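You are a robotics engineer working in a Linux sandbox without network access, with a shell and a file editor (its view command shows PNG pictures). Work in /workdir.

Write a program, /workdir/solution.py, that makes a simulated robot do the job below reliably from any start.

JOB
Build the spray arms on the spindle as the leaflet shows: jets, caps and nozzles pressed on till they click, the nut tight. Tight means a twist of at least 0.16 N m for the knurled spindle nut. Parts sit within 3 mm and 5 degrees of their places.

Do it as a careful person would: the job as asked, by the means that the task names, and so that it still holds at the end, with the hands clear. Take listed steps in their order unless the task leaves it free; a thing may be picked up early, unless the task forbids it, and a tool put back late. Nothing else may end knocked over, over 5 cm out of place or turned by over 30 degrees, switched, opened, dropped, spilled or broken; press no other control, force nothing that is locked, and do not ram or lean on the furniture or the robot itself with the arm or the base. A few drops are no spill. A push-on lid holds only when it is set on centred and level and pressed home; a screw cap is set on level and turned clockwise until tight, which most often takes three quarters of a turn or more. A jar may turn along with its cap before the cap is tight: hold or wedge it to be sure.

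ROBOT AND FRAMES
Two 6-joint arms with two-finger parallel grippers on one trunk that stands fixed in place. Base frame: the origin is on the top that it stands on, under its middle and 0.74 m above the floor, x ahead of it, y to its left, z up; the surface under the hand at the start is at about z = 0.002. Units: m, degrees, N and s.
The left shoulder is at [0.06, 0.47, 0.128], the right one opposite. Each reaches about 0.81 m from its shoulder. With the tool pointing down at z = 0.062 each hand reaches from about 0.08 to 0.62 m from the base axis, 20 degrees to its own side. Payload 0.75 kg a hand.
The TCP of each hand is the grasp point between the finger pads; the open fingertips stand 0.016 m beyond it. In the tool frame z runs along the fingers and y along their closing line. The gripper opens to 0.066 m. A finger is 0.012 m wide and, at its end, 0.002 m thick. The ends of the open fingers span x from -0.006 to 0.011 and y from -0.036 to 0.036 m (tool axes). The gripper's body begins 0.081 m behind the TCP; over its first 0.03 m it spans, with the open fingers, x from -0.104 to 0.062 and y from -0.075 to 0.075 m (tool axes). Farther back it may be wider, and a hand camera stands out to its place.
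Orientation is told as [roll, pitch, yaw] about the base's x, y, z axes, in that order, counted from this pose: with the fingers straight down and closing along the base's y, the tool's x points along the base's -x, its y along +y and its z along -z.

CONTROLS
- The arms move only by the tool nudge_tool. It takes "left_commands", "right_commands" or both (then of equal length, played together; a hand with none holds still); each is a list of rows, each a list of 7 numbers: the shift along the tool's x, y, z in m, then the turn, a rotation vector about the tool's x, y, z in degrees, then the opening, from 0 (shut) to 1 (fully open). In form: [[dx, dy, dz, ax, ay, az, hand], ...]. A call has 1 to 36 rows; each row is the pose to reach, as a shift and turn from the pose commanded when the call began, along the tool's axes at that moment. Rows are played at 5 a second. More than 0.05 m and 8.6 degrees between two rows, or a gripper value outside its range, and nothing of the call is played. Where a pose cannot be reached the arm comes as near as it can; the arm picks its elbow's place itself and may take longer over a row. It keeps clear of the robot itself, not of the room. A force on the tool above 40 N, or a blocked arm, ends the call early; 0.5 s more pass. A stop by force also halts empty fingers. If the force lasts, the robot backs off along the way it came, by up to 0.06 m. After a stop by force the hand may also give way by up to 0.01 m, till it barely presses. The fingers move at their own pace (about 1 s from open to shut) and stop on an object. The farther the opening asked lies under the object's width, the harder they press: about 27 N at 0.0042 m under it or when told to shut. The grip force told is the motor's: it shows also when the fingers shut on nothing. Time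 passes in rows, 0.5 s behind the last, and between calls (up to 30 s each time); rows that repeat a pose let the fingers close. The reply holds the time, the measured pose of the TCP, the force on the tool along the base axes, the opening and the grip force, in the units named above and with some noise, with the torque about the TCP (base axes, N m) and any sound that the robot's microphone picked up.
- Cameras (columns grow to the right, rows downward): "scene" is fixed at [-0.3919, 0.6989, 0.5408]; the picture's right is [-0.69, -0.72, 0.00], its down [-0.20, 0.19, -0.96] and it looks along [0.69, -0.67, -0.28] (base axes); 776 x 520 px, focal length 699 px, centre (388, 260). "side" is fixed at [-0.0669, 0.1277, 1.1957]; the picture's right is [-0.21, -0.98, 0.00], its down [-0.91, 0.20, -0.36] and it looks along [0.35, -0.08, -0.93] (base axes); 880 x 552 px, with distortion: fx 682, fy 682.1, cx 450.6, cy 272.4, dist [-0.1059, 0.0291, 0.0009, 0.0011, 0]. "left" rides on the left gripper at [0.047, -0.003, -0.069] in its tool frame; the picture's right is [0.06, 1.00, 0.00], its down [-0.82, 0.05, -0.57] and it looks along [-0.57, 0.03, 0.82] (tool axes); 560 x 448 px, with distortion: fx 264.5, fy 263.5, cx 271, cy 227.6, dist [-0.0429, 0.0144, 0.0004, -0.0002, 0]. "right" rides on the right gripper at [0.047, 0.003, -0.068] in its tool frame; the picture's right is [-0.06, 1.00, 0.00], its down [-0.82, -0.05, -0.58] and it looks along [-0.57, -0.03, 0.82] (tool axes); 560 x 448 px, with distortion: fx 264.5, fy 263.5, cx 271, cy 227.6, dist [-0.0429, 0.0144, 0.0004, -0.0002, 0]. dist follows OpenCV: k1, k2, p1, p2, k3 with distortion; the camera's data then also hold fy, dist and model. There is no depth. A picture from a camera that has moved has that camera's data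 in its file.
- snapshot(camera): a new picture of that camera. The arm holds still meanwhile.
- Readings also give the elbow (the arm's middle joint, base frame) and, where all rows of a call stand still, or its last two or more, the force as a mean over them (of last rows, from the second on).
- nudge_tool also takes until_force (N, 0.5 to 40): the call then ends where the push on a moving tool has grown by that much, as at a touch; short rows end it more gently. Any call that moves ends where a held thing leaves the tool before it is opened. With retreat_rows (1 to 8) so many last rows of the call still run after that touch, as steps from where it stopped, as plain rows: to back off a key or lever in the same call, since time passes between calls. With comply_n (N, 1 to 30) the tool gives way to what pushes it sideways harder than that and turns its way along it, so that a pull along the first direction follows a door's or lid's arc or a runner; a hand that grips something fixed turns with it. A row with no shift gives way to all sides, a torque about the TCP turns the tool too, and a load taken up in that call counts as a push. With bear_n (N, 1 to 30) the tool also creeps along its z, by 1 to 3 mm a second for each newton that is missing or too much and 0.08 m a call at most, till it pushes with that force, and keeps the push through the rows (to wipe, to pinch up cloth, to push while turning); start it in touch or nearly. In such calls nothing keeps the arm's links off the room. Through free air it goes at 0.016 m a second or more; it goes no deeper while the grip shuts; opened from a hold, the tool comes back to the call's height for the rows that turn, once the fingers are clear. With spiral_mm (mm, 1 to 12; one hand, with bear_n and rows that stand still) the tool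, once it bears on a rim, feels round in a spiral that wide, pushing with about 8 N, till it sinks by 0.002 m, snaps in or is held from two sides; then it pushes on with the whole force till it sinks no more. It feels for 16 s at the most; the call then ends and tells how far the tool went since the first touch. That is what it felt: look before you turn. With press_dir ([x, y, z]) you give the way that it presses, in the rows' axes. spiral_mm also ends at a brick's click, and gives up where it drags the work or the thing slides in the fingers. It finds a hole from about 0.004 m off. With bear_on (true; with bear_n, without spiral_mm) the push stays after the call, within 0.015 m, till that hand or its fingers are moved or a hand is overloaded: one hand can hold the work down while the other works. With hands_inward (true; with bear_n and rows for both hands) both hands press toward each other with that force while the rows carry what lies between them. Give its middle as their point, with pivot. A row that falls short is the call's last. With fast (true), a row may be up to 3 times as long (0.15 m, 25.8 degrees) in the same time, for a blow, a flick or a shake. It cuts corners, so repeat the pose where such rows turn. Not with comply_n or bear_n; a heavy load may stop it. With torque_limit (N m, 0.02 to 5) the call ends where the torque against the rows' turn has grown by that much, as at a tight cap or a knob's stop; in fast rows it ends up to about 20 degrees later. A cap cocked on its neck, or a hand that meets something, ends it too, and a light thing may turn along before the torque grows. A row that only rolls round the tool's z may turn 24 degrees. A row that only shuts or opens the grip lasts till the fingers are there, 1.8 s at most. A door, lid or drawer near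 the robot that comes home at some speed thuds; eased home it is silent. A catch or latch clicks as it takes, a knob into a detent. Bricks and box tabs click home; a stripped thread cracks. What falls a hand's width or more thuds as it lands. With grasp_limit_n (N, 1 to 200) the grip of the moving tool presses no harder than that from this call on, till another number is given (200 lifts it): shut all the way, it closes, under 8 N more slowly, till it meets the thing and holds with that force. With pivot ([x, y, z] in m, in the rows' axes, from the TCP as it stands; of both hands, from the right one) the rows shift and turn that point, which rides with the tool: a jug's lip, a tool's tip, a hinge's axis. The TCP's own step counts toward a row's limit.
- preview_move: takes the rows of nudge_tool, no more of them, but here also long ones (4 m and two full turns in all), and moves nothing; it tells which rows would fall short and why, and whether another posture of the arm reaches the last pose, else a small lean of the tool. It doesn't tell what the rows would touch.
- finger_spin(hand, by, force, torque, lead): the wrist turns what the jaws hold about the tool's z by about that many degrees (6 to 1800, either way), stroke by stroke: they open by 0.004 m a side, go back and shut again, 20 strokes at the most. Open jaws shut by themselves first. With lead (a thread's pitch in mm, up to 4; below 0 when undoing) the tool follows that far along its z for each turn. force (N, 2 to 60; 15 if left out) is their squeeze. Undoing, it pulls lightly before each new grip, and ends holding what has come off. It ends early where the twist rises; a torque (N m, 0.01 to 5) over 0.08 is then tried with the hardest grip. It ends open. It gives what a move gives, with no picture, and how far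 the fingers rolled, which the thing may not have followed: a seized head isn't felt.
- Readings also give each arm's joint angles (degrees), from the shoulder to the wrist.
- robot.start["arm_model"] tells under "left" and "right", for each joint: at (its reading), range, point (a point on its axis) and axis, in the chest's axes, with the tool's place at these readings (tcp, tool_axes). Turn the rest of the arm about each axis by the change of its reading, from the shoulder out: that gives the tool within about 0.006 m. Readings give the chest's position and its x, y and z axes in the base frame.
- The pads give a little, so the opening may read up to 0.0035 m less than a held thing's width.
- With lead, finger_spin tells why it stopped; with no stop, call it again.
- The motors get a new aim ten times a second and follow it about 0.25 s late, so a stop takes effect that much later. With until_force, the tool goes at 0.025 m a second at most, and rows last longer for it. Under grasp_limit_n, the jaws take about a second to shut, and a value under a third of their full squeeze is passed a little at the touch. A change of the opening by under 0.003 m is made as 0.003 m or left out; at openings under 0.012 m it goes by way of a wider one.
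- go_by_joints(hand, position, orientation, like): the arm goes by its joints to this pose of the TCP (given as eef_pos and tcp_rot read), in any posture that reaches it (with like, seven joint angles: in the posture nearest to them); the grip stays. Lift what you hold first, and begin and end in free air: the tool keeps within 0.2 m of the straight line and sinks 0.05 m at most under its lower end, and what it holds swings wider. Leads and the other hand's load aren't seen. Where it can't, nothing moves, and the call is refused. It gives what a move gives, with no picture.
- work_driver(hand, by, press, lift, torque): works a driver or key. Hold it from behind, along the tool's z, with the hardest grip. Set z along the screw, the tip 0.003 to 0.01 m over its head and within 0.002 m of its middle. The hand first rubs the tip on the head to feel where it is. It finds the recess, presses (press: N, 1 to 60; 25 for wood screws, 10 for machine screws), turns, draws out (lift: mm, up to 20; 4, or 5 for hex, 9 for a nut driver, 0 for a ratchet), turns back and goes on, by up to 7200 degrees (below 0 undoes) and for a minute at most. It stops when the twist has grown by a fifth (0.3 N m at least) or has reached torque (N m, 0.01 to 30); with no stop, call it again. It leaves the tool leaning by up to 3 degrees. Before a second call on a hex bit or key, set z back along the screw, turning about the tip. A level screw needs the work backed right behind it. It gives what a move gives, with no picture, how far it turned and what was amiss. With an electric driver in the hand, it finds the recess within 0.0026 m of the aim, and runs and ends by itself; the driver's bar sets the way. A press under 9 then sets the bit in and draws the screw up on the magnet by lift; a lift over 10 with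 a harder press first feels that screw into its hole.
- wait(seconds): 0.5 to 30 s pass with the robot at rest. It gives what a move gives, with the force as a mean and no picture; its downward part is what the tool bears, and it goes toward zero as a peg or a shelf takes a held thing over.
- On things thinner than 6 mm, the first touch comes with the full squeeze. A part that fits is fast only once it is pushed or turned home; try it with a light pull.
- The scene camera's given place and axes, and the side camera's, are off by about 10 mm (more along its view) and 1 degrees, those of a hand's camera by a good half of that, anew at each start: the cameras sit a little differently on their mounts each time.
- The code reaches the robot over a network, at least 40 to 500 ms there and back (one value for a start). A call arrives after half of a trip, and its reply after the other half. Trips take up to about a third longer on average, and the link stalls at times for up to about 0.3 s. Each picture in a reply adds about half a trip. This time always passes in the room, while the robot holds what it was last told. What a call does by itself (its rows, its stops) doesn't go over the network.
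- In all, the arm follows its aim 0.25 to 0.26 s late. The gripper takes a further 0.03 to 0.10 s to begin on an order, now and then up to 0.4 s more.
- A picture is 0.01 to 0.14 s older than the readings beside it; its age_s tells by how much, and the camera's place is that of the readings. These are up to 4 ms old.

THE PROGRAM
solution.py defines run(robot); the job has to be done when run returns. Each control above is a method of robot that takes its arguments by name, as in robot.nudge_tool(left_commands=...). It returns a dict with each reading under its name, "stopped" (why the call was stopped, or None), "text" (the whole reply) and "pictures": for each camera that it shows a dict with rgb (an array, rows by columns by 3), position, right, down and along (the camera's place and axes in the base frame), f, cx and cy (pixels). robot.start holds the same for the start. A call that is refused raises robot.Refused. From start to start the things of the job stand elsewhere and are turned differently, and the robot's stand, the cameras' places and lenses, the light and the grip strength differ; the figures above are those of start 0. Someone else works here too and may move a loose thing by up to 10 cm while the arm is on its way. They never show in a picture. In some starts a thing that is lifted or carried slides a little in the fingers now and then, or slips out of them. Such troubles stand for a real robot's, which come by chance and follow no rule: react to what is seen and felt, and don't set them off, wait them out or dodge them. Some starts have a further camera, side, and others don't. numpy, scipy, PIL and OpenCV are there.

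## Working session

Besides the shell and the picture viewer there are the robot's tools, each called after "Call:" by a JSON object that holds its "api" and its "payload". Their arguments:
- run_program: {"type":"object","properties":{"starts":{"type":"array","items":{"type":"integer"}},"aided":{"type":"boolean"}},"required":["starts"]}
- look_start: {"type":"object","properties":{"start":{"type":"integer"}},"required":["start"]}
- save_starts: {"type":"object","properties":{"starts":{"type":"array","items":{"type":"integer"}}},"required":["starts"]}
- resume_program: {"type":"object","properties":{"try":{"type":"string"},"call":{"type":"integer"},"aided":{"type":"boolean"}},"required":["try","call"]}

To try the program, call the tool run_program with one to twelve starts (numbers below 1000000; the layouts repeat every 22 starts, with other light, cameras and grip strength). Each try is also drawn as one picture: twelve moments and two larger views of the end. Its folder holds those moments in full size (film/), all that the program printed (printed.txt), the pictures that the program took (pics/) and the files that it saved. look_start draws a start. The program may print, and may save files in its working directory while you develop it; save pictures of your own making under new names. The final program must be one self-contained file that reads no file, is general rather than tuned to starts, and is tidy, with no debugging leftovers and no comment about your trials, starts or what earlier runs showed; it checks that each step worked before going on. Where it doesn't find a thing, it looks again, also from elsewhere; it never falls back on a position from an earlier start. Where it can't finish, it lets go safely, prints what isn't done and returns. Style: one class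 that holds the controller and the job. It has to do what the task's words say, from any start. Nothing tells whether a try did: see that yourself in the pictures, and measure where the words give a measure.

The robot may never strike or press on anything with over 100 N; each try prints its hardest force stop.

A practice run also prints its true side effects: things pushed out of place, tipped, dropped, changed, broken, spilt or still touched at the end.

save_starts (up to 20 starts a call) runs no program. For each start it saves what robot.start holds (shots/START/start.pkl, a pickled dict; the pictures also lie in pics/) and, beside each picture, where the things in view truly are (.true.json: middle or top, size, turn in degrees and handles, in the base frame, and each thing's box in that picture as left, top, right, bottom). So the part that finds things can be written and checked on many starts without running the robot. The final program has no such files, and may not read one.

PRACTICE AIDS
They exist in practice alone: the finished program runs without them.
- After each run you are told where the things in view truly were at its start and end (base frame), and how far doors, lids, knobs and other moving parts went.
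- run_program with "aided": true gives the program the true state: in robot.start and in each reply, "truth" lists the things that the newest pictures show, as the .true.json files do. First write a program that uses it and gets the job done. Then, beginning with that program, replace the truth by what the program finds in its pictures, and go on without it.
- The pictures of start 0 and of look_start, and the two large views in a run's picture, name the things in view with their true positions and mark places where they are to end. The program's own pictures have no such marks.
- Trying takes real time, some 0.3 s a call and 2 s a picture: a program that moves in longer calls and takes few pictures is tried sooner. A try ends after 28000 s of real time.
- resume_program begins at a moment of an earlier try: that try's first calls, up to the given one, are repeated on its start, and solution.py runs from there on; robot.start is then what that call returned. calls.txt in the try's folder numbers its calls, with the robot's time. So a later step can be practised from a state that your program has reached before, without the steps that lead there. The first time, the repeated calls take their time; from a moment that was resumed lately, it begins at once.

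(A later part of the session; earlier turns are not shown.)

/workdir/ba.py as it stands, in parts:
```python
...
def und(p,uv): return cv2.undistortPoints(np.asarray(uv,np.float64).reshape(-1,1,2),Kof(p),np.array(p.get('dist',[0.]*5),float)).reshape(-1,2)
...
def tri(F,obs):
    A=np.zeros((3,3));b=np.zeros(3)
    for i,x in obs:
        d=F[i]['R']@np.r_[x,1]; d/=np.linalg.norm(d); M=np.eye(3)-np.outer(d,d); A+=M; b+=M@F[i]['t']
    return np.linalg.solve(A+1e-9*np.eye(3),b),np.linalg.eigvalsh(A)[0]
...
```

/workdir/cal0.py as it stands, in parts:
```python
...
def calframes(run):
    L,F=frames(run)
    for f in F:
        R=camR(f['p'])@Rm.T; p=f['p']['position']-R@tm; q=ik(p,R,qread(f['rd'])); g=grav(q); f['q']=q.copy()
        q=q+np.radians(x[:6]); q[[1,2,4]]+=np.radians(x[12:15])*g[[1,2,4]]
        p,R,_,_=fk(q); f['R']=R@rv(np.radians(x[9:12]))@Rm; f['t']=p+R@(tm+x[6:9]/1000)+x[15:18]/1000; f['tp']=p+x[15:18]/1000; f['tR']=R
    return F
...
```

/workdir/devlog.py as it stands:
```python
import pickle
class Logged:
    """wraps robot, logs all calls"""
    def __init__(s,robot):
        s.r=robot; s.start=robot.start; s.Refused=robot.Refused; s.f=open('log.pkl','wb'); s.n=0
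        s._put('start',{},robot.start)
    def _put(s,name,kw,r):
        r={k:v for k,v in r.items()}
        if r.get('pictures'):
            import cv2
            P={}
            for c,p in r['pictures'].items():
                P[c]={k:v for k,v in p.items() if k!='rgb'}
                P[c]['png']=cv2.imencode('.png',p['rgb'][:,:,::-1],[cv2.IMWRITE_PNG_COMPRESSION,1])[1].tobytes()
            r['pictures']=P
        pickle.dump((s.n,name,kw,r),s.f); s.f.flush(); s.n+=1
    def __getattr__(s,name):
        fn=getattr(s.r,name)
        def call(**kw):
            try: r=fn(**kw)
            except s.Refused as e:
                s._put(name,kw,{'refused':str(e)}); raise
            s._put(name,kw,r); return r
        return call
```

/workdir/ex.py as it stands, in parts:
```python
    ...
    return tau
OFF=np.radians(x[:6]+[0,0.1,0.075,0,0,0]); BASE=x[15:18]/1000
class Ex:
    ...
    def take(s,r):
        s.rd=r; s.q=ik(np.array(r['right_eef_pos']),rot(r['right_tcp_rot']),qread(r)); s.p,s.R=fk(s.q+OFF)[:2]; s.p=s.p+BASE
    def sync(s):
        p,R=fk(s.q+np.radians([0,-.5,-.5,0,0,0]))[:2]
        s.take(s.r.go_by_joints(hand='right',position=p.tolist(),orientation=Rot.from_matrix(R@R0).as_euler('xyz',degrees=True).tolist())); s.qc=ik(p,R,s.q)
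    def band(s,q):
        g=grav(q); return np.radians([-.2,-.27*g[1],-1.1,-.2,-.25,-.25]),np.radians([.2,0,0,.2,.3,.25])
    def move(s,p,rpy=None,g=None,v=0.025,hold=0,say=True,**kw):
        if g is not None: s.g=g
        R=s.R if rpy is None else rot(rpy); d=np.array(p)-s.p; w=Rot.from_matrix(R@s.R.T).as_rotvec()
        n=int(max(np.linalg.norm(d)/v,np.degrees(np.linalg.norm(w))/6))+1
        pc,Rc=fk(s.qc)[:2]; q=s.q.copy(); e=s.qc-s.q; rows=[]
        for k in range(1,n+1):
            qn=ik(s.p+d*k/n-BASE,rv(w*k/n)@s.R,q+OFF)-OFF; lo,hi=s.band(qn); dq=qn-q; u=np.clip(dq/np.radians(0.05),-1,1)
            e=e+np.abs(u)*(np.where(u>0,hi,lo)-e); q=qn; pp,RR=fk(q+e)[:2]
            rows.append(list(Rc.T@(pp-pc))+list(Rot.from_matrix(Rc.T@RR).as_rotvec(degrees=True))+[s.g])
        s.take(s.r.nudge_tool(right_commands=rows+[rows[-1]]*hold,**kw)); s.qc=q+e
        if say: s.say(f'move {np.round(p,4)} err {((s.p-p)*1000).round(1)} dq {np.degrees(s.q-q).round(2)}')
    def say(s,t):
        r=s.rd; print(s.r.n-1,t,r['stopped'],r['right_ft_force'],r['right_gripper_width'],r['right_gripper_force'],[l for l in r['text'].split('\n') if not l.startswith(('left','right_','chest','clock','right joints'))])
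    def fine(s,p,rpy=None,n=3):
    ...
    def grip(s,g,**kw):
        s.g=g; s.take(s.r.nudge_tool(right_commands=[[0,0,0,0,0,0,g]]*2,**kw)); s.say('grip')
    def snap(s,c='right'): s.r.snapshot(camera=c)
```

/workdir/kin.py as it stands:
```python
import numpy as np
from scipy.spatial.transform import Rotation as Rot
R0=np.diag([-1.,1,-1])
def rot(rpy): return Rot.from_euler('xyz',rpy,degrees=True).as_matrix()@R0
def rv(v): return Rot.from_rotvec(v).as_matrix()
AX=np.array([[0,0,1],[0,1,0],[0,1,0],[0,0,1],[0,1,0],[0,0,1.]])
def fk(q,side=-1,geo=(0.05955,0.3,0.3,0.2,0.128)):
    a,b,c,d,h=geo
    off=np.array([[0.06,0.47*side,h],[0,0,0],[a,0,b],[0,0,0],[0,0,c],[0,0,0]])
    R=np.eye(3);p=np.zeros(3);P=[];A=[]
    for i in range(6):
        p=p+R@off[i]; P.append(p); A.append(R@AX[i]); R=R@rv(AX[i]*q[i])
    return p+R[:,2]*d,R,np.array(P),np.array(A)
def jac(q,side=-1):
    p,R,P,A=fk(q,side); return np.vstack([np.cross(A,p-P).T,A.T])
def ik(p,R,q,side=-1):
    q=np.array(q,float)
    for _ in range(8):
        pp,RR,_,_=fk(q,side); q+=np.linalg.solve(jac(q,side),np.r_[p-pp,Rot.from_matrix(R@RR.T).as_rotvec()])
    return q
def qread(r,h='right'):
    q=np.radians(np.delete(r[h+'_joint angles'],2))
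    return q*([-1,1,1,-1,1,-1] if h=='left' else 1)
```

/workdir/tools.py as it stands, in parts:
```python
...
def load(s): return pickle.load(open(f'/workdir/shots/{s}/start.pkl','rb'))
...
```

View /workdir/tmp/a.png

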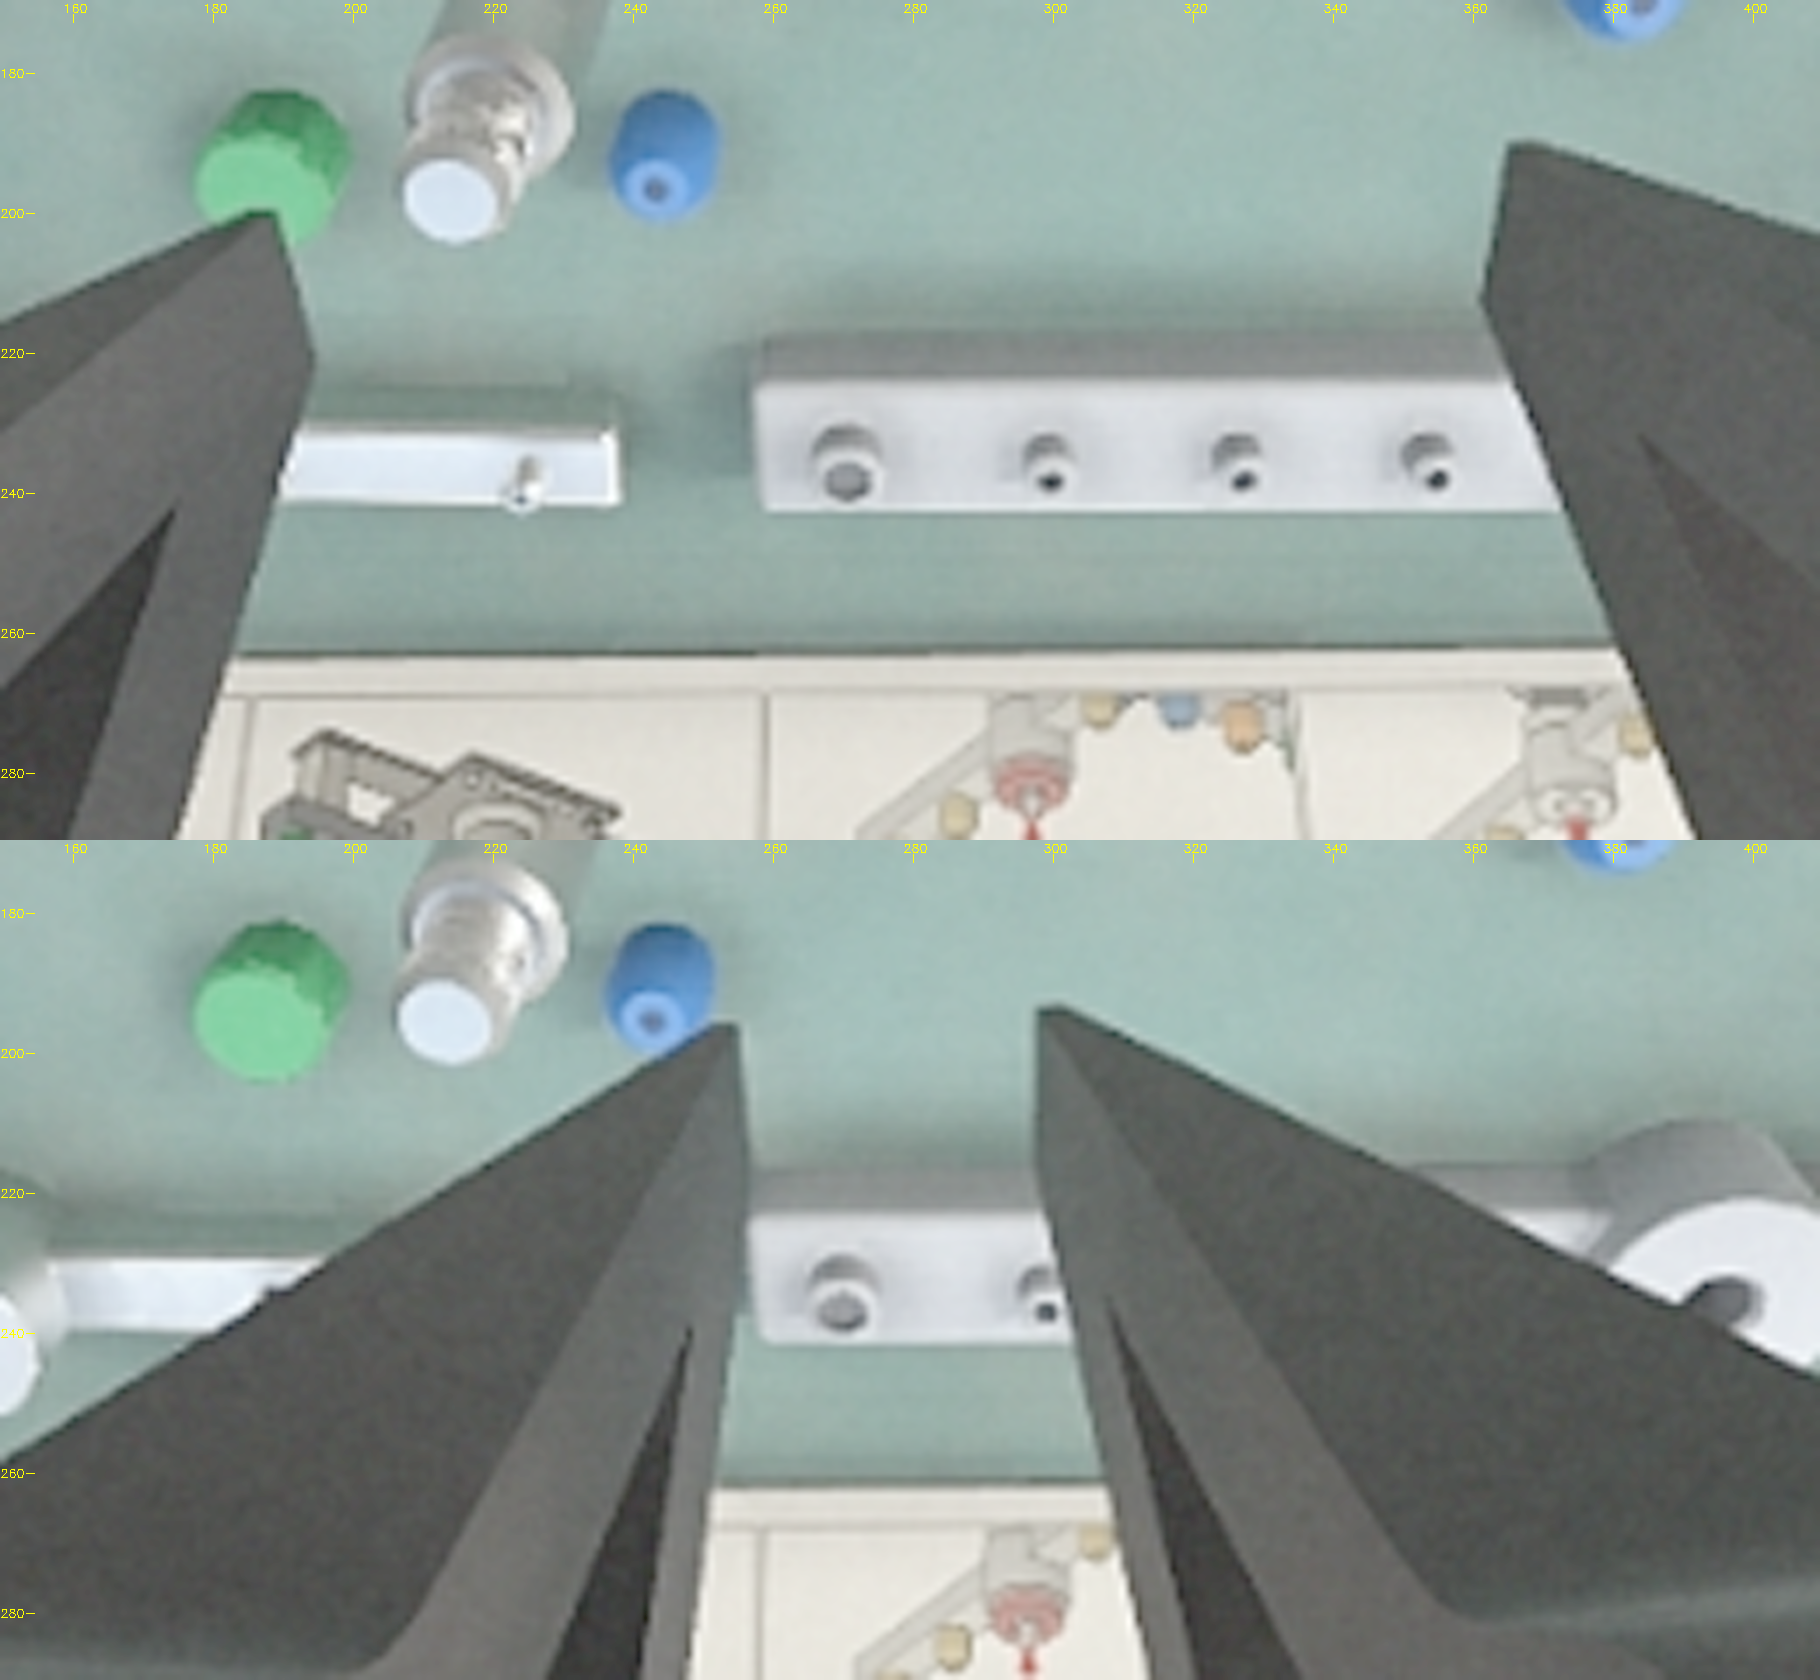

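```bash
cd /workdir; python3 - <<'E'
from cal0 import *
F=calframes('004_start0'); f=F[-5]
Rc=f['tR'].T@f['R']; tc=f['tR'].T@(f['t']-f['tp'])
for name,a,b in (('nearL',(188.7,199.8),(254.9,195.8)),('nearR',(365,190),(297.7,193.6)),('farL',(194.3,220.3),(256.9,217)),('farR',(361,212),(297.6,216))):
    s=1 if name[-1]=='R' else -1
    G=[dict(R=Rc,t=tc-np.array([0,s*0.0661/2,0])),dict(R=Rc,t=tc-np.array([0,s*0.016/2,0]))]
    print(name,tri(G,[(0,und(f['p'],a)[0]),(1,und(f['p'],b)[0])])[0]*1000)
print(tc*1000)
E
```

```text
nearL [ 9.277 -0.085 16.49 ]
nearR [ 8.551 -0.132 17.42 ]
farL [-0.345 -0.302 16.926]
farR [-1.512 -0.249 17.827]
[ 55.292   0.947 -70.773]
```

```bash
cd /workdir; sed -i 's/BASE=x\[15:18\]\/1000/BASE=np.array([1.287,1.422,1.0])\/1000/' ex.py; cat > solution.py <<'E'
import sys,pickle; sys.path.insert(0,'/workdir')
from ex import *
def run(robot):
    e=Ex(robot); e.sync()
    e.move([.34,-.35,.25],[0,0,0]); e.move([.34,-.37,.09],[0,0,0],hold=1); e.sync()
    out=[]
    def step(d,rows=1):
        pc,Rc=fk(e.qc)[:2]; e.qc=e.qc+np.radians(d); pp,RR=fk(e.qc)[:2]
        row=list(Rc.T@(pp-pc))+list(Rot.from_matrix(Rc.T@RR).as_rotvec(degrees=True))+[1]
        e.take(e.r.nudge_tool(right_commands=[row]*rows)); out.append(np.r_[np.degrees(e.qc),np.degrees(e.q),np.degrees(qread(e.rd)),e.rd['right_ft_force'],e.rd['clock']])
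    u=np.array([1,1,-1,1,1,1.])
    for s,n in ((0,3),(.1,20),(0,3),(-.1,25),(0,3),(.3,8),(-.3,8),(1,1),(0,2),(1,1),(0,2),(-1,1),(0,2),(-1,1),(0,2),(2,1),(0,2),(-2,1),(0,2)):
        for k in range(n): step(u*s)
    pickle.dump(np.array(out),open('st.pkl','wb'))
E
cat > plot_st.py <<'E'
import sys,pickle,numpy as np,cv2
runs=sys.argv[1:]
im=np.full((900,1800,3),255,np.uint8)
for run,col in zip(runs,((0,0,255),(255,0,0),(0,160,0))):
  A=pickle.load(open(f'runs/{run}/st.pkl','rb'))
  for j in range(6):
    ox,oy=(j%2)*900,(j//2)*300+150; m=A[:,j].mean()
    for v in (-1,-.5,0,.5,1): cv2.line(im,(ox,oy-int(v*80)),(ox+880,oy-int(v*80)),(225,225,225))
    for c,cc in ((j,(0,0,0)),(6+j,col)):
        P=np.c_[ox+10+np.arange(len(A))*9.5,oy-80*(A[:,c]-m)].astype(np.int32); cv2.polylines(im,[P],False,cc)
cv2.imwrite('tmp/a.png',im)
E
```

```text
(no output)
```

Call:
{"api": "run_program", "payload": {"starts": [0,5]}}

```text
start 0: the program ran to its end; ended at 90 s after 92 calls; force stops 0; side effects: none; picture: runs/006_start0/film.png
truly, at the start (base frame, m): bearing ring middle [0.211, -0.231, 0.007], turned -126.0 degrees; wash arm middle [0.475, -0.066, 0.015], turned -91.0 degrees; spacer sleeve middle [0.293, -0.477, 0.013], turned -52.0 degrees; bearing ring middle [0.238, -0.326, 0.008], turned 7.0 degrees; rinse arm middle [0.475, -0.368, 0.017], turned -92.0 degrees; thrust washer middle [0.236, -0.405, 0.007], turned 174.0 degrees; drive jet middle [0.211, -0.075, 0.009], turned 97.0 degrees; wash jet middle [0.394, -0.095, 0.011], turned 148.0 degrees; wash jet middle [0.303, -0.006, 0.011], turned -33.0 degrees; wash jet middle [0.419, -0.028, 0.011], turned 136.0 degrees; wash jet middle [0.421, -0.24, 0.011], turned 100.0 degrees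; drive jet middle [0.357, 0.043, 0.011], turned 156.0 degrees; flushing cap middle [0.422, -0.303, 0.01], turned -104.0 degrees; flushing cap middle [0.281, -0.062, 0.01], turned -111.0 degrees; rinse nozzle middle [0.249, -0.512, 0.011], turned -17.0 degrees; rinse nozzle middle [0.163, -0.159, 0.009], turned 106.0 degrees
truly, at the end (base frame, m): bearing ring middle [0.211, -0.231, 0.007], turned -126.0 degrees; wash arm middle [0.475, -0.066, 0.015], turned -91.0 degrees; spacer sleeve middle [0.293, -0.477, 0.013], turned -52.0 degrees; bearing ring middle [0.238, -0.326, 0.008], turned 7.0 degrees; rinse arm middle [0.475, -0.368, 0.017], turned -92.0 degrees; thrust washer middle [0.236, -0.405, 0.007], turned 174.0 degrees; drive jet middle [0.211, -0.075, 0.009], turned 97.0 degrees; wash jet middle [0.394, -0.095, 0.011], turned 148.0 degrees; wash jet middle [0.303, -0.006, 0.011], turned -33.0 degrees; wash jet middle [0.419, -0.028, 0.011], turned 136.0 degrees; wash jet middle [0.421, -0.24, 0.011], turned 100.0 degrees; drive jet middle [0.357, 0.043, 0.011], turned 156.0 degrees; flushing cap middle [0.422, -0.303, 0.01], turned -104.0 degrees; flushing cap middle [0.281, -0.062, 0.01], turned -111.0 degrees; rinse nozzle middle [0.249, -0.512, 0.011], turned -17.0 degrees; rinse nozzle middle [0.163, -0.159, 0.009], turned 106.0 degrees
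2 move [ 0.34 -0.35  0.25] err [-0.4  0.5 -0.8] dq [ 0.1   0.01  0.15  0.02 -0.09  0.04] None [1.8, 0.3, 4.7] 0.0661 0.0 []
3 move [ 0.34 -0.37  0.09] err [-0.5 -0.8  0.7] dq [-0.22 -0.2   0.08  0.18  0.12 -0.46] None [1.1, -0.5, 4.6] 0.0661 0.0 []

start 5: the program ran to its end; ended at 84 s after 92 calls; force stops 0; side effects: none; picture: runs/006_start5/film.png
truly, at the start (base frame, m): bearing ring middle [0.412, -0.058, 0.008], turned -174.0 degrees; wash arm middle [0.485, -0.062, 0.015], turned -90.0 degrees; spacer sleeve middle [0.312, -0.408, 0.013], turned -166.0 degrees; bearing ring middle [0.195, -0.177, 0.006], turned -116.0 degrees; rinse arm middle [0.482, -0.393, 0.017], turned -89.0 degrees; thrust washer middle [0.171, -0.3, 0.005], turned 18.0 degrees; drive jet middle [0.357, -0.069, 0.011], turned 16.0 degrees; wash jet middle [0.245, -0.292, 0.011], turned 70.0 degrees; wash jet middle [0.306, 0.029, 0.011], turned 93.0 degrees; wash jet middle [0.124, -0.025, 0.009], turned -122.0 degrees; wash jet middle [0.373, -0.006, 0.011], turned -141.0 degrees; drive jet middle [0.409, 0.033, 0.011], turned -176.0 degrees; flushing cap middle [0.255, -0.183, 0.01], turned 104.0 degrees; flushing cap middle [0.254, -0.368, 0.01], turned -158.0 degrees; rinse nozzle middle [0.202, -0.355, 0.009], turned 94.0 degrees; rinse nozzle middle [0.383, -0.119, 0.011], turned -93.0 degrees
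truly, at the end (base frame, m): bearing ring middle [0.412, -0.058, 0.008], turned -174.0 degrees; wash arm middle [0.485, -0.062, 0.015], turned -90.0 degrees; spacer sleeve middle [0.312, -0.408, 0.013], turned -166.0 degrees; bearing ring middle [0.195, -0.177, 0.006], turned -116.0 degrees; rinse arm middle [0.482, -0.393, 0.017], turned -89.0 degrees; thrust washer middle [0.171, -0.3, 0.005], turned 18.0 degrees; drive jet middle [0.357, -0.069, 0.011], turned 16.0 degrees; wash jet middle [0.245, -0.292, 0.011], turned 70.0 degrees; wash jet middle [0.306, 0.029, 0.011], turned 93.0 degrees; wash jet middle [0.124, -0.025, 0.009], turned -122.0 degrees; wash jet middle [0.373, -0.006, 0.011], turned -141.0 degrees; drive jet middle [0.409, 0.033, 0.011], turned -176.0 degrees; flushing cap middle [0.255, -0.183, 0.01], turned 104.0 degrees; flushing cap middle [0.254, -0.368, 0.01], turned -158.0 degrees; rinse nozzle middle [0.202, -0.355, 0.009], turned 94.0 degrees; rinse nozzle middle [0.383, -0.119, 0.011], turned -93.0 degrees
2 move [ 0.34 -0.35  0.25] err [ 0.5  0.3 -1.2] dq [ 0.06  0.17  0.06 -0.07 -0.12 -0.11] None [-0.6, 0.9, 3.2] 0.0661 0.0 []
3 move [ 0.34 -0.37  0.09] err [ 0.8  0.  -0.6] dq [-0.16  0.39 -0.3   0.19  0.23 -0.42] None [0.2, 0.6, 4.2] 0.0661 0.1 []
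```

```bash
cd /workdir; python3 plot_st.py 006_start0 006_start5
```

```text
(no output)
```

View /workdir/tmp/a.png

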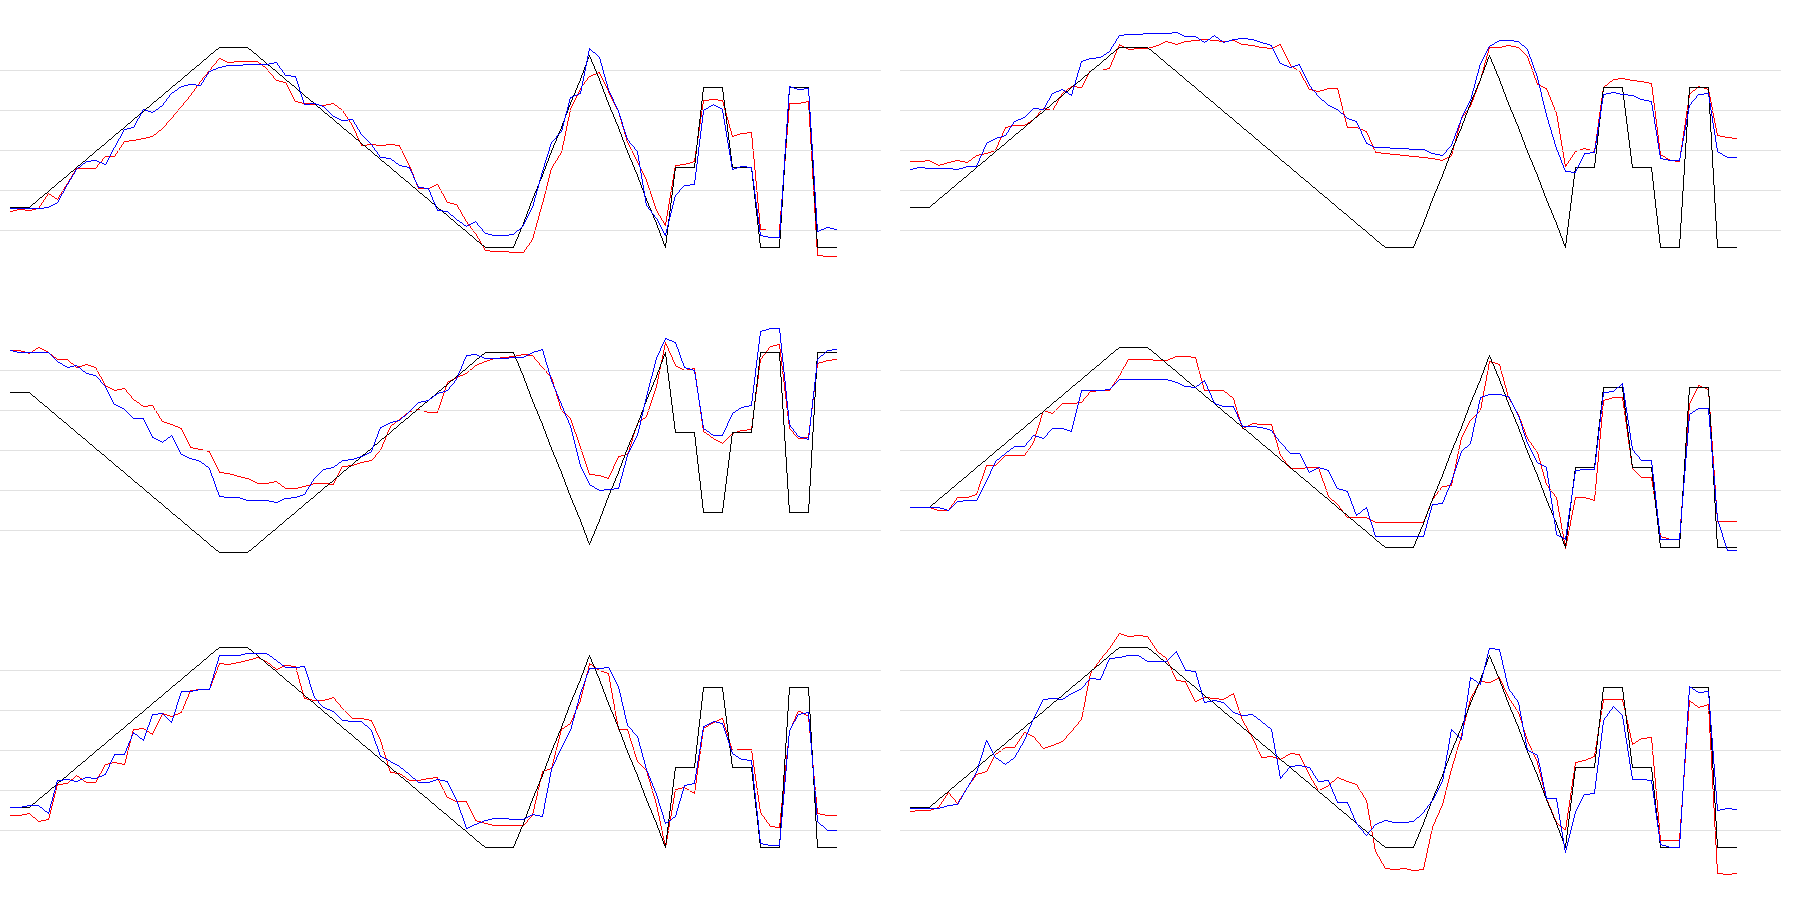

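```bash
cd /workdir
python3 - <<'E'
s=open('ex.py').read()
s=s.replace("np.radians([-.2,-.27*g[1],-1.1,-.2,-.25,-.25]),np.radians([.2,0,0,.2,.3,.25])","np.radians([-.13,-.27*g[1],-1.0,-.15,-.2,-.15]),np.radians([.13,0,0,.15,.2,.15])")
s=s.replace("    def snap(s,c='right'): s.r.snapshot(camera=c)\n","""    def snap(s,c='right'): s.T=s.r.snapshot(camera=c).get('truth'); return s.T
    def where(s,name,p,c='side'):
        T=[t for t in s.snap(c) if t['name']==name]
        if not T: print('not seen',name); return None
        t=min(T,key=lambda t:np.linalg.norm(np.array(t['centre'][:2])-p[:2])); print('   TRUE',name,t['centre'],t['yaw'],t['tilt'],t['foot_top_z']); return np.array(t['centre'])
    def tcp(s,tip,rpy): return np.array(tip)-rot(rpy)@[0.004,0,0.017]
    def tip(s): return s.p+s.R@[0.004,0,0.017]
    def to(s,tip,rpy,n=1,tol=0.0006,**kw):
        for k in range(n):
            s.move(s.tcp(tip,rpy),rpy,say=False,**kw)
            if np.linalg.norm((s.tip()-tip)*[1,1,.4])<tol: break
        s.say(f'to {np.round(tip,4)} n={k+1} err {((s.tip()-tip)*1000).round(1)}')
    def pick(s,name,p,rpy,ztip,g=0.7,high=0.19):
        p=np.array(p,float); s.to([*s.tip()[:2],high],rpy); s.to([*p[:2],high],rpy,g=g); s.to([*p[:2],0.05],rpy); s.snap()
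        if name: p=s.where(name,p,'right')
        s.to([*p[:2],0.04],rpy,2); s.snap(); s.to([*p[:2],ztip],rpy,3,0.001); s.snap(); s.grip(0); s.snap(); t=s.tip()
        s.to([*p[:2],0.05],rpy); s.snap(); s.to([*p[:2],high],rpy); return t
""")
open('ex.py','w').write(s)
E
cat > solution.py <<'E'
import sys,pickle; sys.path.insert(0,'/workdir')
from ex import *
def run(robot):
    e=Ex(robot); e.sync(); S=np.array([.343,-.2302,0]); A=[0,0,0]
    e.pick('bearing ring',[.238,-.326],A,0.004,0.8)
    e.to(S+[0,0,.19],A); e.snap(); e.to(S+[0,0,.172],A,5); e.snap(); e.where('bearing ring',S,'right')
    e.to(S+[0,0,.160],A,3); e.snap(); e.to(S+[0,0,.14],A,until_force=8); e.snap(); e.where('bearing ring',S,'right')
    e.to(S+[0,0,.085],A,until_force=10,v=0.01); e.snap(); e.where('bearing ring',S,'right')
    e.grip(0.7); e.snap(); e.where('bearing ring',S,'right'); e.to(S+[0,0,.19],A)
    e.where('bearing ring',S)
    A=[0,-10,0]
    e.pick('wash arm',[.475,-.066],A,0.019,0.9)
    e.where('wash arm',S)
    e.to(S+[0,0,.205],A); e.snap(); e.to(S+[0,0,.187],A,5); e.snap(); e.where('wash arm',S,'right')
    e.to(S+[0,0,.175],A,3); e.snap(); e.to(S+[0,0,.14],A,until_force=8); e.snap(); e.where('wash arm',S,'right')
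    e.to(S+[0,0,.10],A,until_force=10,v=0.01); e.snap(); e.where('wash arm',S,'right')
    e.grip(0.9); e.snap(); e.to(S+[0,0,.19],A); e.snap(); e.where('wash arm',S)
E
```

```text
(no output)
```

Call:
{"api": "run_program", "payload": {"starts": [0], "aided": true}}

```text
start 0: the program crashed; ended at 34 s after 37 calls; force stops 0; side effects: none; picture: runs/007_start0/film.png
truly, at the start (base frame, m): bearing ring middle [0.211, -0.231, 0.007], turned -126.0 degrees; wash arm middle [0.475, -0.066, 0.015], turned -91.0 degrees; spacer sleeve middle [0.293, -0.477, 0.013], turned -52.0 degrees; bearing ring middle [0.238, -0.326, 0.008], turned 7.0 degrees; rinse arm middle [0.475, -0.368, 0.017], turned -92.0 degrees; thrust washer middle [0.236, -0.405, 0.007], turned 174.0 degrees; drive jet middle [0.211, -0.075, 0.009], turned 97.0 degrees; wash jet middle [0.394, -0.095, 0.011], turned 148.0 degrees; wash jet middle [0.303, -0.006, 0.011], turned -33.0 degrees; wash jet middle [0.419, -0.028, 0.011], turned 136.0 degrees; wash jet middle [0.421, -0.24, 0.011], turned 100.0 degrees; drive jet middle [0.357, 0.043, 0.011], turned 156.0 degrees; flushing cap middle [0.422, -0.303, 0.01], turned -104.0 degrees; flushing cap middle [0.281, -0.062, 0.01], turned -111.0 degrees; rinse nozzle middle [0.249, -0.512, 0.011], turned -17.0 degrees; rinse nozzle middle [0.163, -0.159, 0.009], turned 106.0 degrees
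truly, at the end (base frame, m): bearing ring middle [0.211, -0.231, 0.007], turned -126.0 degrees; wash arm middle [0.475, -0.066, 0.015], turned -91.0 degrees; spacer sleeve middle [0.293, -0.477, 0.013], turned -52.0 degrees; bearing ring middle [0.342, -0.23, 0.048], turned 0.0 degrees; rinse arm middle [0.475, -0.368, 0.017], turned -92.0 degrees; thrust washer middle [0.236, -0.405, 0.007], turned 174.0 degrees; drive jet middle [0.211, -0.075, 0.009], turned 97.0 degrees; wash jet middle [0.394, -0.095, 0.011], turned 148.0 degrees; wash jet middle [0.303, -0.006, 0.011], turned -33.0 degrees; wash jet middle [0.419, -0.028, 0.011], turned 136.0 degrees; wash jet middle [0.421, -0.24, 0.011], turned 100.0 degrees; drive jet middle [0.357, 0.043, 0.011], turned 156.0 degrees; flushing cap middle [0.422, -0.303, 0.01], turned -104.0 degrees; flushing cap middle [0.281, -0.062, 0.01], turned -111.0 degrees; rinse nozzle middle [0.249, -0.512, 0.011], turned -17.0 degrees; rinse nozzle middle [0.163, -0.159, 0.009], turned 106.0 degrees
] n=1 err [-0.1 -0.3 -1.1] None [-7.8, -6.0, -4.5] 0.0317 27.3 []
21 to [ 0.343 -0.23   0.172] n=3 err [-0.3  0.2 -0.8] None [-1.5, 0.4, -5.7] 0.0317 26.8 []
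   TRUE bearing ring [0.343, -0.23, 0.176] 2.0 0 [0.17, 0.182]
26 to [ 0.343 -0.23   0.16 ] n=3 err [-0.2 -0.2  0.2] None [5.7, 4.4, -1.9] 0.0317 27.2 []
28 to [ 0.343 -0.23   0.14 ] n=1 err [-0.   0.6 19.2] stopped in row 1 (right hand): the force on the tool changed by as much as was asked; the commanded pose now lies on the row's line, as far along as the tool got [-1.9, -1.0, -2.6] 0.0317 26.9 ["stopped in row 1 (right hand): the force on the tool changed by as much as was asked; the commanded pose now lies on the row's line, as far along as the tool got"]
   TRUE bearing ring [0.343, -0.23, 0.164] 2.0 1 [0.158, 0.17]
31 to [ 0.343 -0.23   0.085] n=1 err [-0.2  0.5 70.6] stopped in row 4 (right hand): the force on the tool changed by as much as was asked; the commanded pose now lies on the row's line, as far along as the tool got [-6.3, -5.5, -4.7] 0.0317 27.1 ["stopped in row 4 (right hand): the force on the tool changed by as much as was asked; the commanded pose now lies on the row's line, as far along as the tool got"]
   TRUE bearing ring [0.343, -0.23, 0.161] 2.0 1 [0.154, 0.167]
34 grip None [-1.8, -1.1, -0.6] 0.0466 0.0 ['heard: thud']
   TRUE bearing ring [0.342, -0.23, 0.048] 0.0 0 [0.042, 0.054]
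Traceback (most recent call last):
  File "solution.py", line 9, in run
    e.grip(0.7); e.snap(); e.where('bearing ring',S,'right'); e.to(S+[0,0,.19],A)
                                                              ~~~~^^^^^^^^^^^^^^^
  File "/workdir/ex.py", line 51, in to
    s.move(s.tcp(tip,rpy),rpy,say=False,**kw)
    ~~~~~~^^^^^^^^^^^^^^^^^^^^^^^^^^^^^^^^^^^
  File "/workdir/ex.py", line 32, in move
    s.take(s.r.nudge_tool(right_commands=rows+[rows[-1]]*hold,**kw)); s.qc=q+e
           ~~~~~~~~~~~~~~^^^^^^^^^^^^^^^^^^^^^^^^^^^^^^^^^^^^^^^^^^
  File "/workdir/devlog.py", line 20, in call
    try: r=fn(**kw)
           ~~^^^^^^
Refused: row 1 steps farther than a row can; nothing moved
```

```bash
cd /workdir
python3 - <<'E'
s=open('ex.py').read()
s=s.replace("e=s.qc-s.q; rows=[]","e=s.qc-s.q; rows=[]; Q=[s.qc]")
s=s.replace("q=qn; pp,RR=fk(q+e)[:2]","q=qn; pp,RR=fk(q+e)[:2]; Q.append(q+e)")
s=s.replace("s.qc=q+e\n","""s.qc=q+e
        if s.rd['stopped']:
            C=[Q[i]+(Q[i+1]-Q[i])*u for i in range(len(Q)-1) for u in np.linspace(0,1,20)]; s.qc=min(C,key=lambda c:np.linalg.norm(fk(c)[0]-s.rd['right_eef_pos']))
""")
s=s.replace("t,r['stopped'],","t,").replace("[l for l in r['text']","[l[:110] for l in r['text']")
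s=s.replace("err {((s.tip()-tip)*1000).round(1)}')","err {((s.tip()-tip)*1000).round(1)} rot {Rot.from_matrix(s.R@rot(rpy).T).as_rotvec(degrees=True).round(1)}')")
open('ex.py','w').write(s)
s=open('solution.py').read()
s=s.replace(",until_force=8","").replace(",until_force=10","")
open('solution.py','w').write(s)
E
```

```text
(no output)
```

Call:
{"api": "run_program", "payload": {"starts": [0], "aided": true}}

```text
start 0: the program ran to its end; ended at 70 s after 77 calls; force stops 0; side effects: none; picture: runs/008_start0/film.png
truly, at the start (base frame, m): bearing ring middle [0.211, -0.231, 0.007], turned -126.0 degrees; wash arm middle [0.475, -0.066, 0.015], turned -91.0 degrees; spacer sleeve middle [0.293, -0.477, 0.013], turned -52.0 degrees; bearing ring middle [0.238, -0.326, 0.008], turned 7.0 degrees; rinse arm middle [0.475, -0.368, 0.017], turned -92.0 degrees; thrust washer middle [0.236, -0.405, 0.007], turned 174.0 degrees; drive jet middle [0.211, -0.075, 0.009], turned 97.0 degrees; wash jet middle [0.394, -0.095, 0.011], turned 148.0 degrees; wash jet middle [0.303, -0.006, 0.011], turned -33.0 degrees; wash jet middle [0.419, -0.028, 0.011], turned 136.0 degrees; wash jet middle [0.421, -0.24, 0.011], turned 100.0 degrees; drive jet middle [0.357, 0.043, 0.011], turned 156.0 degrees; flushing cap middle [0.422, -0.303, 0.01], turned -104.0 degrees; flushing cap middle [0.281, -0.062, 0.01], turned -111.0 degrees; rinse nozzle middle [0.249, -0.512, 0.011], turned -17.0 degrees; rinse nozzle middle [0.163, -0.159, 0.009], turned 106.0 degrees
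truly, at the end (base frame, m): bearing ring middle [0.211, -0.231, 0.007], turned -126.0 degrees; wash arm middle [0.342, -0.23, 0.067], turned -91.0 degrees; spacer sleeve middle [0.293, -0.477, 0.013], turned -52.0 degrees; bearing ring middle [0.342, -0.23, 0.048], turned 0.0 degrees; rinse arm middle [0.475, -0.368, 0.017], turned -92.0 degrees; thrust washer middle [0.236, -0.405, 0.007], turned 174.0 degrees; drive jet middle [0.211, -0.075, 0.009], turned 97.0 degrees; wash jet middle [0.394, -0.095, 0.011], turned 148.0 degrees; wash jet middle [0.303, -0.006, 0.011], turned -33.0 degrees; wash jet middle [0.419, -0.028, 0.011], turned 136.0 degrees; wash jet middle [0.421, -0.24, 0.011], turned 100.0 degrees; drive jet middle [0.357, 0.043, 0.011], turned 156.0 degrees; flushing cap middle [0.422, -0.303, 0.01], turned -104.0 degrees; flushing cap middle [0.281, -0.062, 0.01], turned -111.0 degrees; rinse nozzle middle [0.249, -0.512, 0.011], turned -17.0 degrees; rinse nozzle middle [0.163, -0.159, 0.009], turned 106.0 degrees
 rot [-0.1  0.   0.1] [3.0, 0.2, -5.7] 0.0322 27.0 []
28 to [ 0.343 -0.23   0.14 ] n=1 err [-1.3  0.6 -1. ] rot [ 0.2 -0.2  0.1] [1.5, 1.9, 4.5] 0.032 26.6 []
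   TRUE bearing ring [0.342, -0.23, 0.145] 4.0 6 [0.137, 0.153]
31 to [ 0.343 -0.23   0.085] n=1 err [-1.4  0.8 -1. ] rot [0.3 0.1 0.1] [1.4, 1.3, 4.4] 0.0319 27.0 []
   TRUE bearing ring [0.342, -0.23, 0.09] 3.0 5 [0.083, 0.098]
34 grip [-1.8, -1.7, -0.1] 0.0459 0.0 []
   TRUE bearing ring [0.342, -0.23, 0.048] 0.0 0 [0.042, 0.054]
37 to [ 0.343 -0.23   0.19 ] n=1 err [ 0.6 -0.1 -2.5] rot [ 0. -0. -0.] [0.5, 1.2, -5.9] 0.0459 0.0 []
   TRUE bearing ring [0.342, -0.23, 0.048] 0.0 0 [0.042, 0.054]
39 to [ 0.344 -0.23   0.19 ] n=1 err [-0.4  0.3 -2.6] rot [ 0.   0.3 -0.2] [8.8, 8.0, 3.5] 0.0459 0.1 []
40 to [ 0.475 -0.066  0.19 ] n=1 err [ -6.3 -23.    1.8] rot [-3.3 -3.1  3.6] [-14.6, -15.2, -8.3] 0.0589 0.1 []
41 to [ 0.475 -0.066  0.05 ] n=1 err [-0.7 -0.1 -4.7] rot [-0.4  0.5 -0.2] [-0.6, -1.2, 3.8] 0.0589 0.1 []
   TRUE wash arm [0.475, -0.066, 0.015] -91.0 0 [0.002, 0.028]
45 to [ 0.475 -0.066  0.04 ] n=2 err [1.1 1.5 3.4] rot [ 0.3 -0.  -0.2] [-2.1, -1.3, -5.0] 0.0589 0.1 []
49 to [ 0.475 -0.066  0.019] n=3 err [1.5 1.4 1.7] rot [-0. -0. -0.] [8.5, 7.8, -2.7] 0.0589 0.0 []
51 grip [7.5, 7.1, 0.9] 0.0434 26.4 []
53 to [ 0.475 -0.066  0.05 ] n=1 err [ 1.3  0.2 -4.1] rot [-0.4  0.5  0. ] [3.0, 2.5, -7.8] 0.0434 27.3 []
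55 to [ 0.475 -0.066  0.19 ] n=1 err [ -9.3  -7.8 -13.2] rot [-0.1  0.7  0.2] [-11.3, -11.3, -6.0] 0.0434 27.1 []
   TRUE wash arm [0.464, -0.074, 0.172] -91.0 1 [0.158, 0.186]
57 to [ 0.343 -0.23   0.205] n=1 err [ 1.4  0.5 -3. ] rot [-0.2  0.2  0.2] [8.3, 8.2, 2.3] 0.0434 26.9 []
60 to [ 0.343 -0.23   0.187] n=2 err [ 0.4 -0.4  0.1] rot [-0.1 -0.  -0.1] [-1.4, -3.2, -5.1] 0.0434 27.6 []
   TRUE wash arm [0.342, -0.231, 0.182] -91.0 0 [0.168, 0.196]
65 to [ 0.343 -0.23   0.175] n=3 err [-0.9 -0.1 -1.7] rot [-0.1  0.2  0. ] [-0.4, 0.5, -5.9] 0.0434 26.7 []
67 to [ 0.343 -0.23   0.14 ] n=1 err [-0.   0.6 -1.2] rot [ 0.3 -0.1 -0.1] [3.0, 2.9, 4.3] 0.0434 26.9 []
   TRUE wash arm [0.342, -0.23, 0.133] -91.0 0 [0.12, 0.147]
70 to [ 0.343 -0.23   0.1  ] n=1 err [-0.2  0.6  0.4] rot [0.4 0.  0.1] [3.5, 3.2, 4.2] 0.0434 26.9 []
   TRUE wash arm [0.342, -0.23, 0.095] -91.0 0 [0.081, 0.108]
73 grip [-1.2, -1.3, -0.8] 0.0592 0.1 []
75 to [ 0.343 -0.23   0.19 ] n=1 err [-0.6 -0.4 -2.3] rot [0.2 0.1 0. ] [2.3, 0.5, -6.1] 0.0592 0.0 []
   TRUE wash arm [0.342, -0.23, 0.067] -91.0 0 [0.054, 0.08]
```

```bash
cd /workdir; cat runs/008_start0/printed.txt | cut -c1-220
```

```text
2 to [ 0.335 -0.382  0.19 ] n=1 err [-0.2  0.4 -0.7] rot [0.  0.1 0.1] [0.5, 0.5, 4.5] 0.0661 0.0 []
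3 to [ 0.238 -0.326  0.19 ] n=1 err [ 0.   0.2 -0.7] rot [-0.1  0.1  0.2] [7.0, 3.7, 2.1] 0.0529 0.0 []
4 to [ 0.238 -0.326  0.05 ] n=1 err [ 0.1 -0.2  1.8] rot [0.  0.1 0. ] [1.0, -0.2, 5.2] 0.0529 0.0 []
   TRUE bearing ring [0.238, -0.326, 0.008] 7.0 0 [0.002, 0.014]
7 to [ 0.238 -0.326  0.04 ] n=1 err [ 0.1 -0.2  1.3] rot [0.  0.1 0.1] [0.3, 1.2, 5.1] 0.0529 0.1 []
9 to [ 0.238 -0.326  0.004] n=1 err [ 0.1  0.5 -1.5] rot [-0.2 -0.   0. ] [2.9, 0.3, 3.9] 0.0529 0.1 []
11 grip [0.5, -0.1, 5.0] 0.0322 27.4 []
13 to [ 0.238 -0.326  0.05 ] n=1 err [ 0.1  0.3 -2.5] rot [-0.2  0.  -0.1] [0.7, 0.1, -7.4] 0.0322 26.9 []
15 to [ 0.238 -0.326  0.19 ] n=1 err [ 0.1 -0.4 -0.9] rot [-0.2  0.  -0.2] [1.1, 1.0, -5.4] 0.0322 27.5 []
16 to [ 0.343 -0.23   0.19 ] n=1 err [ 0.4  0.4 -0.9] rot [-0.1 -0.  -0.2] [-7.7, -6.3, -5.1] 0.0322 27.2 []
21 to [ 0.343 -0.23   0.172] n=4 err [-0.1  0.  -1.4] rot [ 0.  -0.  -0.1] [0.5, 0.4, -5.5] 0.0322 27.0 []
   TRUE bearing ring [0.343, -0.23, 0.177] 6.0 0 [0.171, 0.183]
26 to [ 0.343 -0.23   0.16 ] n=3 err [ 0.1 -0.4 -1.2] rot [-0.1  0.   0.1] [3.0, 0.2, -5.7] 0.0322 27.0 []
28 to [ 0.343 -0.23   0.14 ] n=1 err [-1.3  0.6 -1. ] rot [ 0.2 -0.2  0.1] [1.5, 1.9, 4.5] 0.032 26.6 []
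   TRUE bearing ring [0.342, -0.23, 0.145] 4.0 6 [0.137, 0.153]
31 to [ 0.343 -0.23   0.085] n=1 err [-1.4  0.8 -1. ] rot [0.3 0.1 0.1] [1.4, 1.3, 4.4] 0.0319 27.0 []
   TRUE bearing ring [0.342, -0.23, 0.09] 3.0 5 [0.083, 0.098]
34 grip [-1.8, -1.7, -0.1] 0.0459 0.0 []
   TRUE bearing ring [0.342, -0.23, 0.048] 0.0 0 [0.042, 0.054]
37 to [ 0.343 -0.23   0.19 ] n=1 err [ 0.6 -0.1 -2.5] rot [ 0. -0. -0.] [0.5, 1.2, -5.9] 0.0459 0.0 []
   TRUE bearing ring [0.342, -0.23, 0.048] 0.0 0 [0.042, 0.054]
39 to [ 0.344 -0.23   0.19 ] n=1 err [-0.4  0.3 -2.6] rot [ 0.   0.3 -0.2] [8.8, 8.0, 3.5] 0.0459 0.1 []
40 to [ 0.475 -0.066  0.19 ] n=1 err [ -6.3 -23.    1.8] rot [-3.3 -3.1  3.6] [-14.6, -15.2, -8.3] 0.0589 0.1 []
41 to [ 0.475 -0.066  0.05 ] n=1 err [-0.7 -0.1 -4.7] rot [-0.4  0.5 -0.2] [-0.6, -1.2, 3.8] 0.0589 0.1 []
   TRUE wash arm [0.475, -0.066, 0.015] -91.0 0 [0.002, 0.028]
45 to [ 0.475 -0.066  0.04 ] n=2 err [1.1 1.5 3.4] rot [ 0.3 -0.  -0.2] [-2.1, -1.3, -5.0] 0.0589 0.1 []
49 to [ 0.475 -0.066  0.019] n=3 err [1.5 1.4 1.7] rot [-0. -0. -0.] [8.5, 7.8, -2.7] 0.0589 0.0 []
51 grip [7.5, 7.1, 0.9] 0.0434 26.4 []
53 to [ 0.475 -0.066  0.05 ] n=1 err [ 1.3  0.2 -4.1] rot [-0.4  0.5  0. ] [3.0, 2.5, -7.8] 0.0434 27.3 []
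55 to [ 0.475 -0.066  0.19 ] n=1 err [ -9.3  -7.8 -13.2] rot [-0.1  0.7  0.2] [-11.3, -11.3, -6.0] 0.0434 27.1 []
   TRUE wash arm [0.464, -0.074, 0.172] -91.0 1 [0.158, 0.186]
57 to [ 0.343 -0.23   0.205] n=1 err [ 1.4  0.5 -3. ] rot [-0.2  0.2  0.2] [8.3, 8.2, 2.3] 0.0434 26.9 []
60 to [ 0.343 -0.23   0.187] n=2 err [ 0.4 -0.4  0.1] rot [-0.1 -0.  -0.1] [-1.4, -3.2, -5.1] 0.0434 27.6 []
   TRUE wash arm [0.342, -0.231, 0.182] -91.0 0 [0.168, 0.196]
65 to [ 0.343 -0.23   0.175] n=3 err [-0.9 -0.1 -1.7] rot [-0.1  0.2  0. ] [-0.4, 0.5, -5.9] 0.0434 26.7 []
67 to [ 0.343 -0.23   0.14 ] n=1 err [-0.   0.6 -1.2] rot [ 0.3 -0.1 -0.1] [3.0, 2.9, 4.3] 0.0434 26.9 []
   TRUE wash arm [0.342, -0.23, 0.133] -91.0 0 [0.12, 0.147]
70 to [ 0.343 -0.23   0.1  ] n=1 err [-0.2  0.6  0.4] rot [0.4 0.  0.1] [3.5, 3.2, 4.2] 0.0434 26.9 []
   TRUE wash arm [0.342, -0.23, 0.095] -91.0 0 [0.081, 0.108]
73 grip [-1.2, -1.3, -0.8] 0.0592 0.1 []
75 to [ 0.343 -0.23   0.19 ] n=1 err [-0.6 -0.4 -2.3] rot [0.2 0.1 0. ] [2.3, 0.5, -6.1] 0.0592 0.0 []
   TRUE wash arm [0.342, -0.23, 0.067] -91.0 0 [0.054, 0.08]
```

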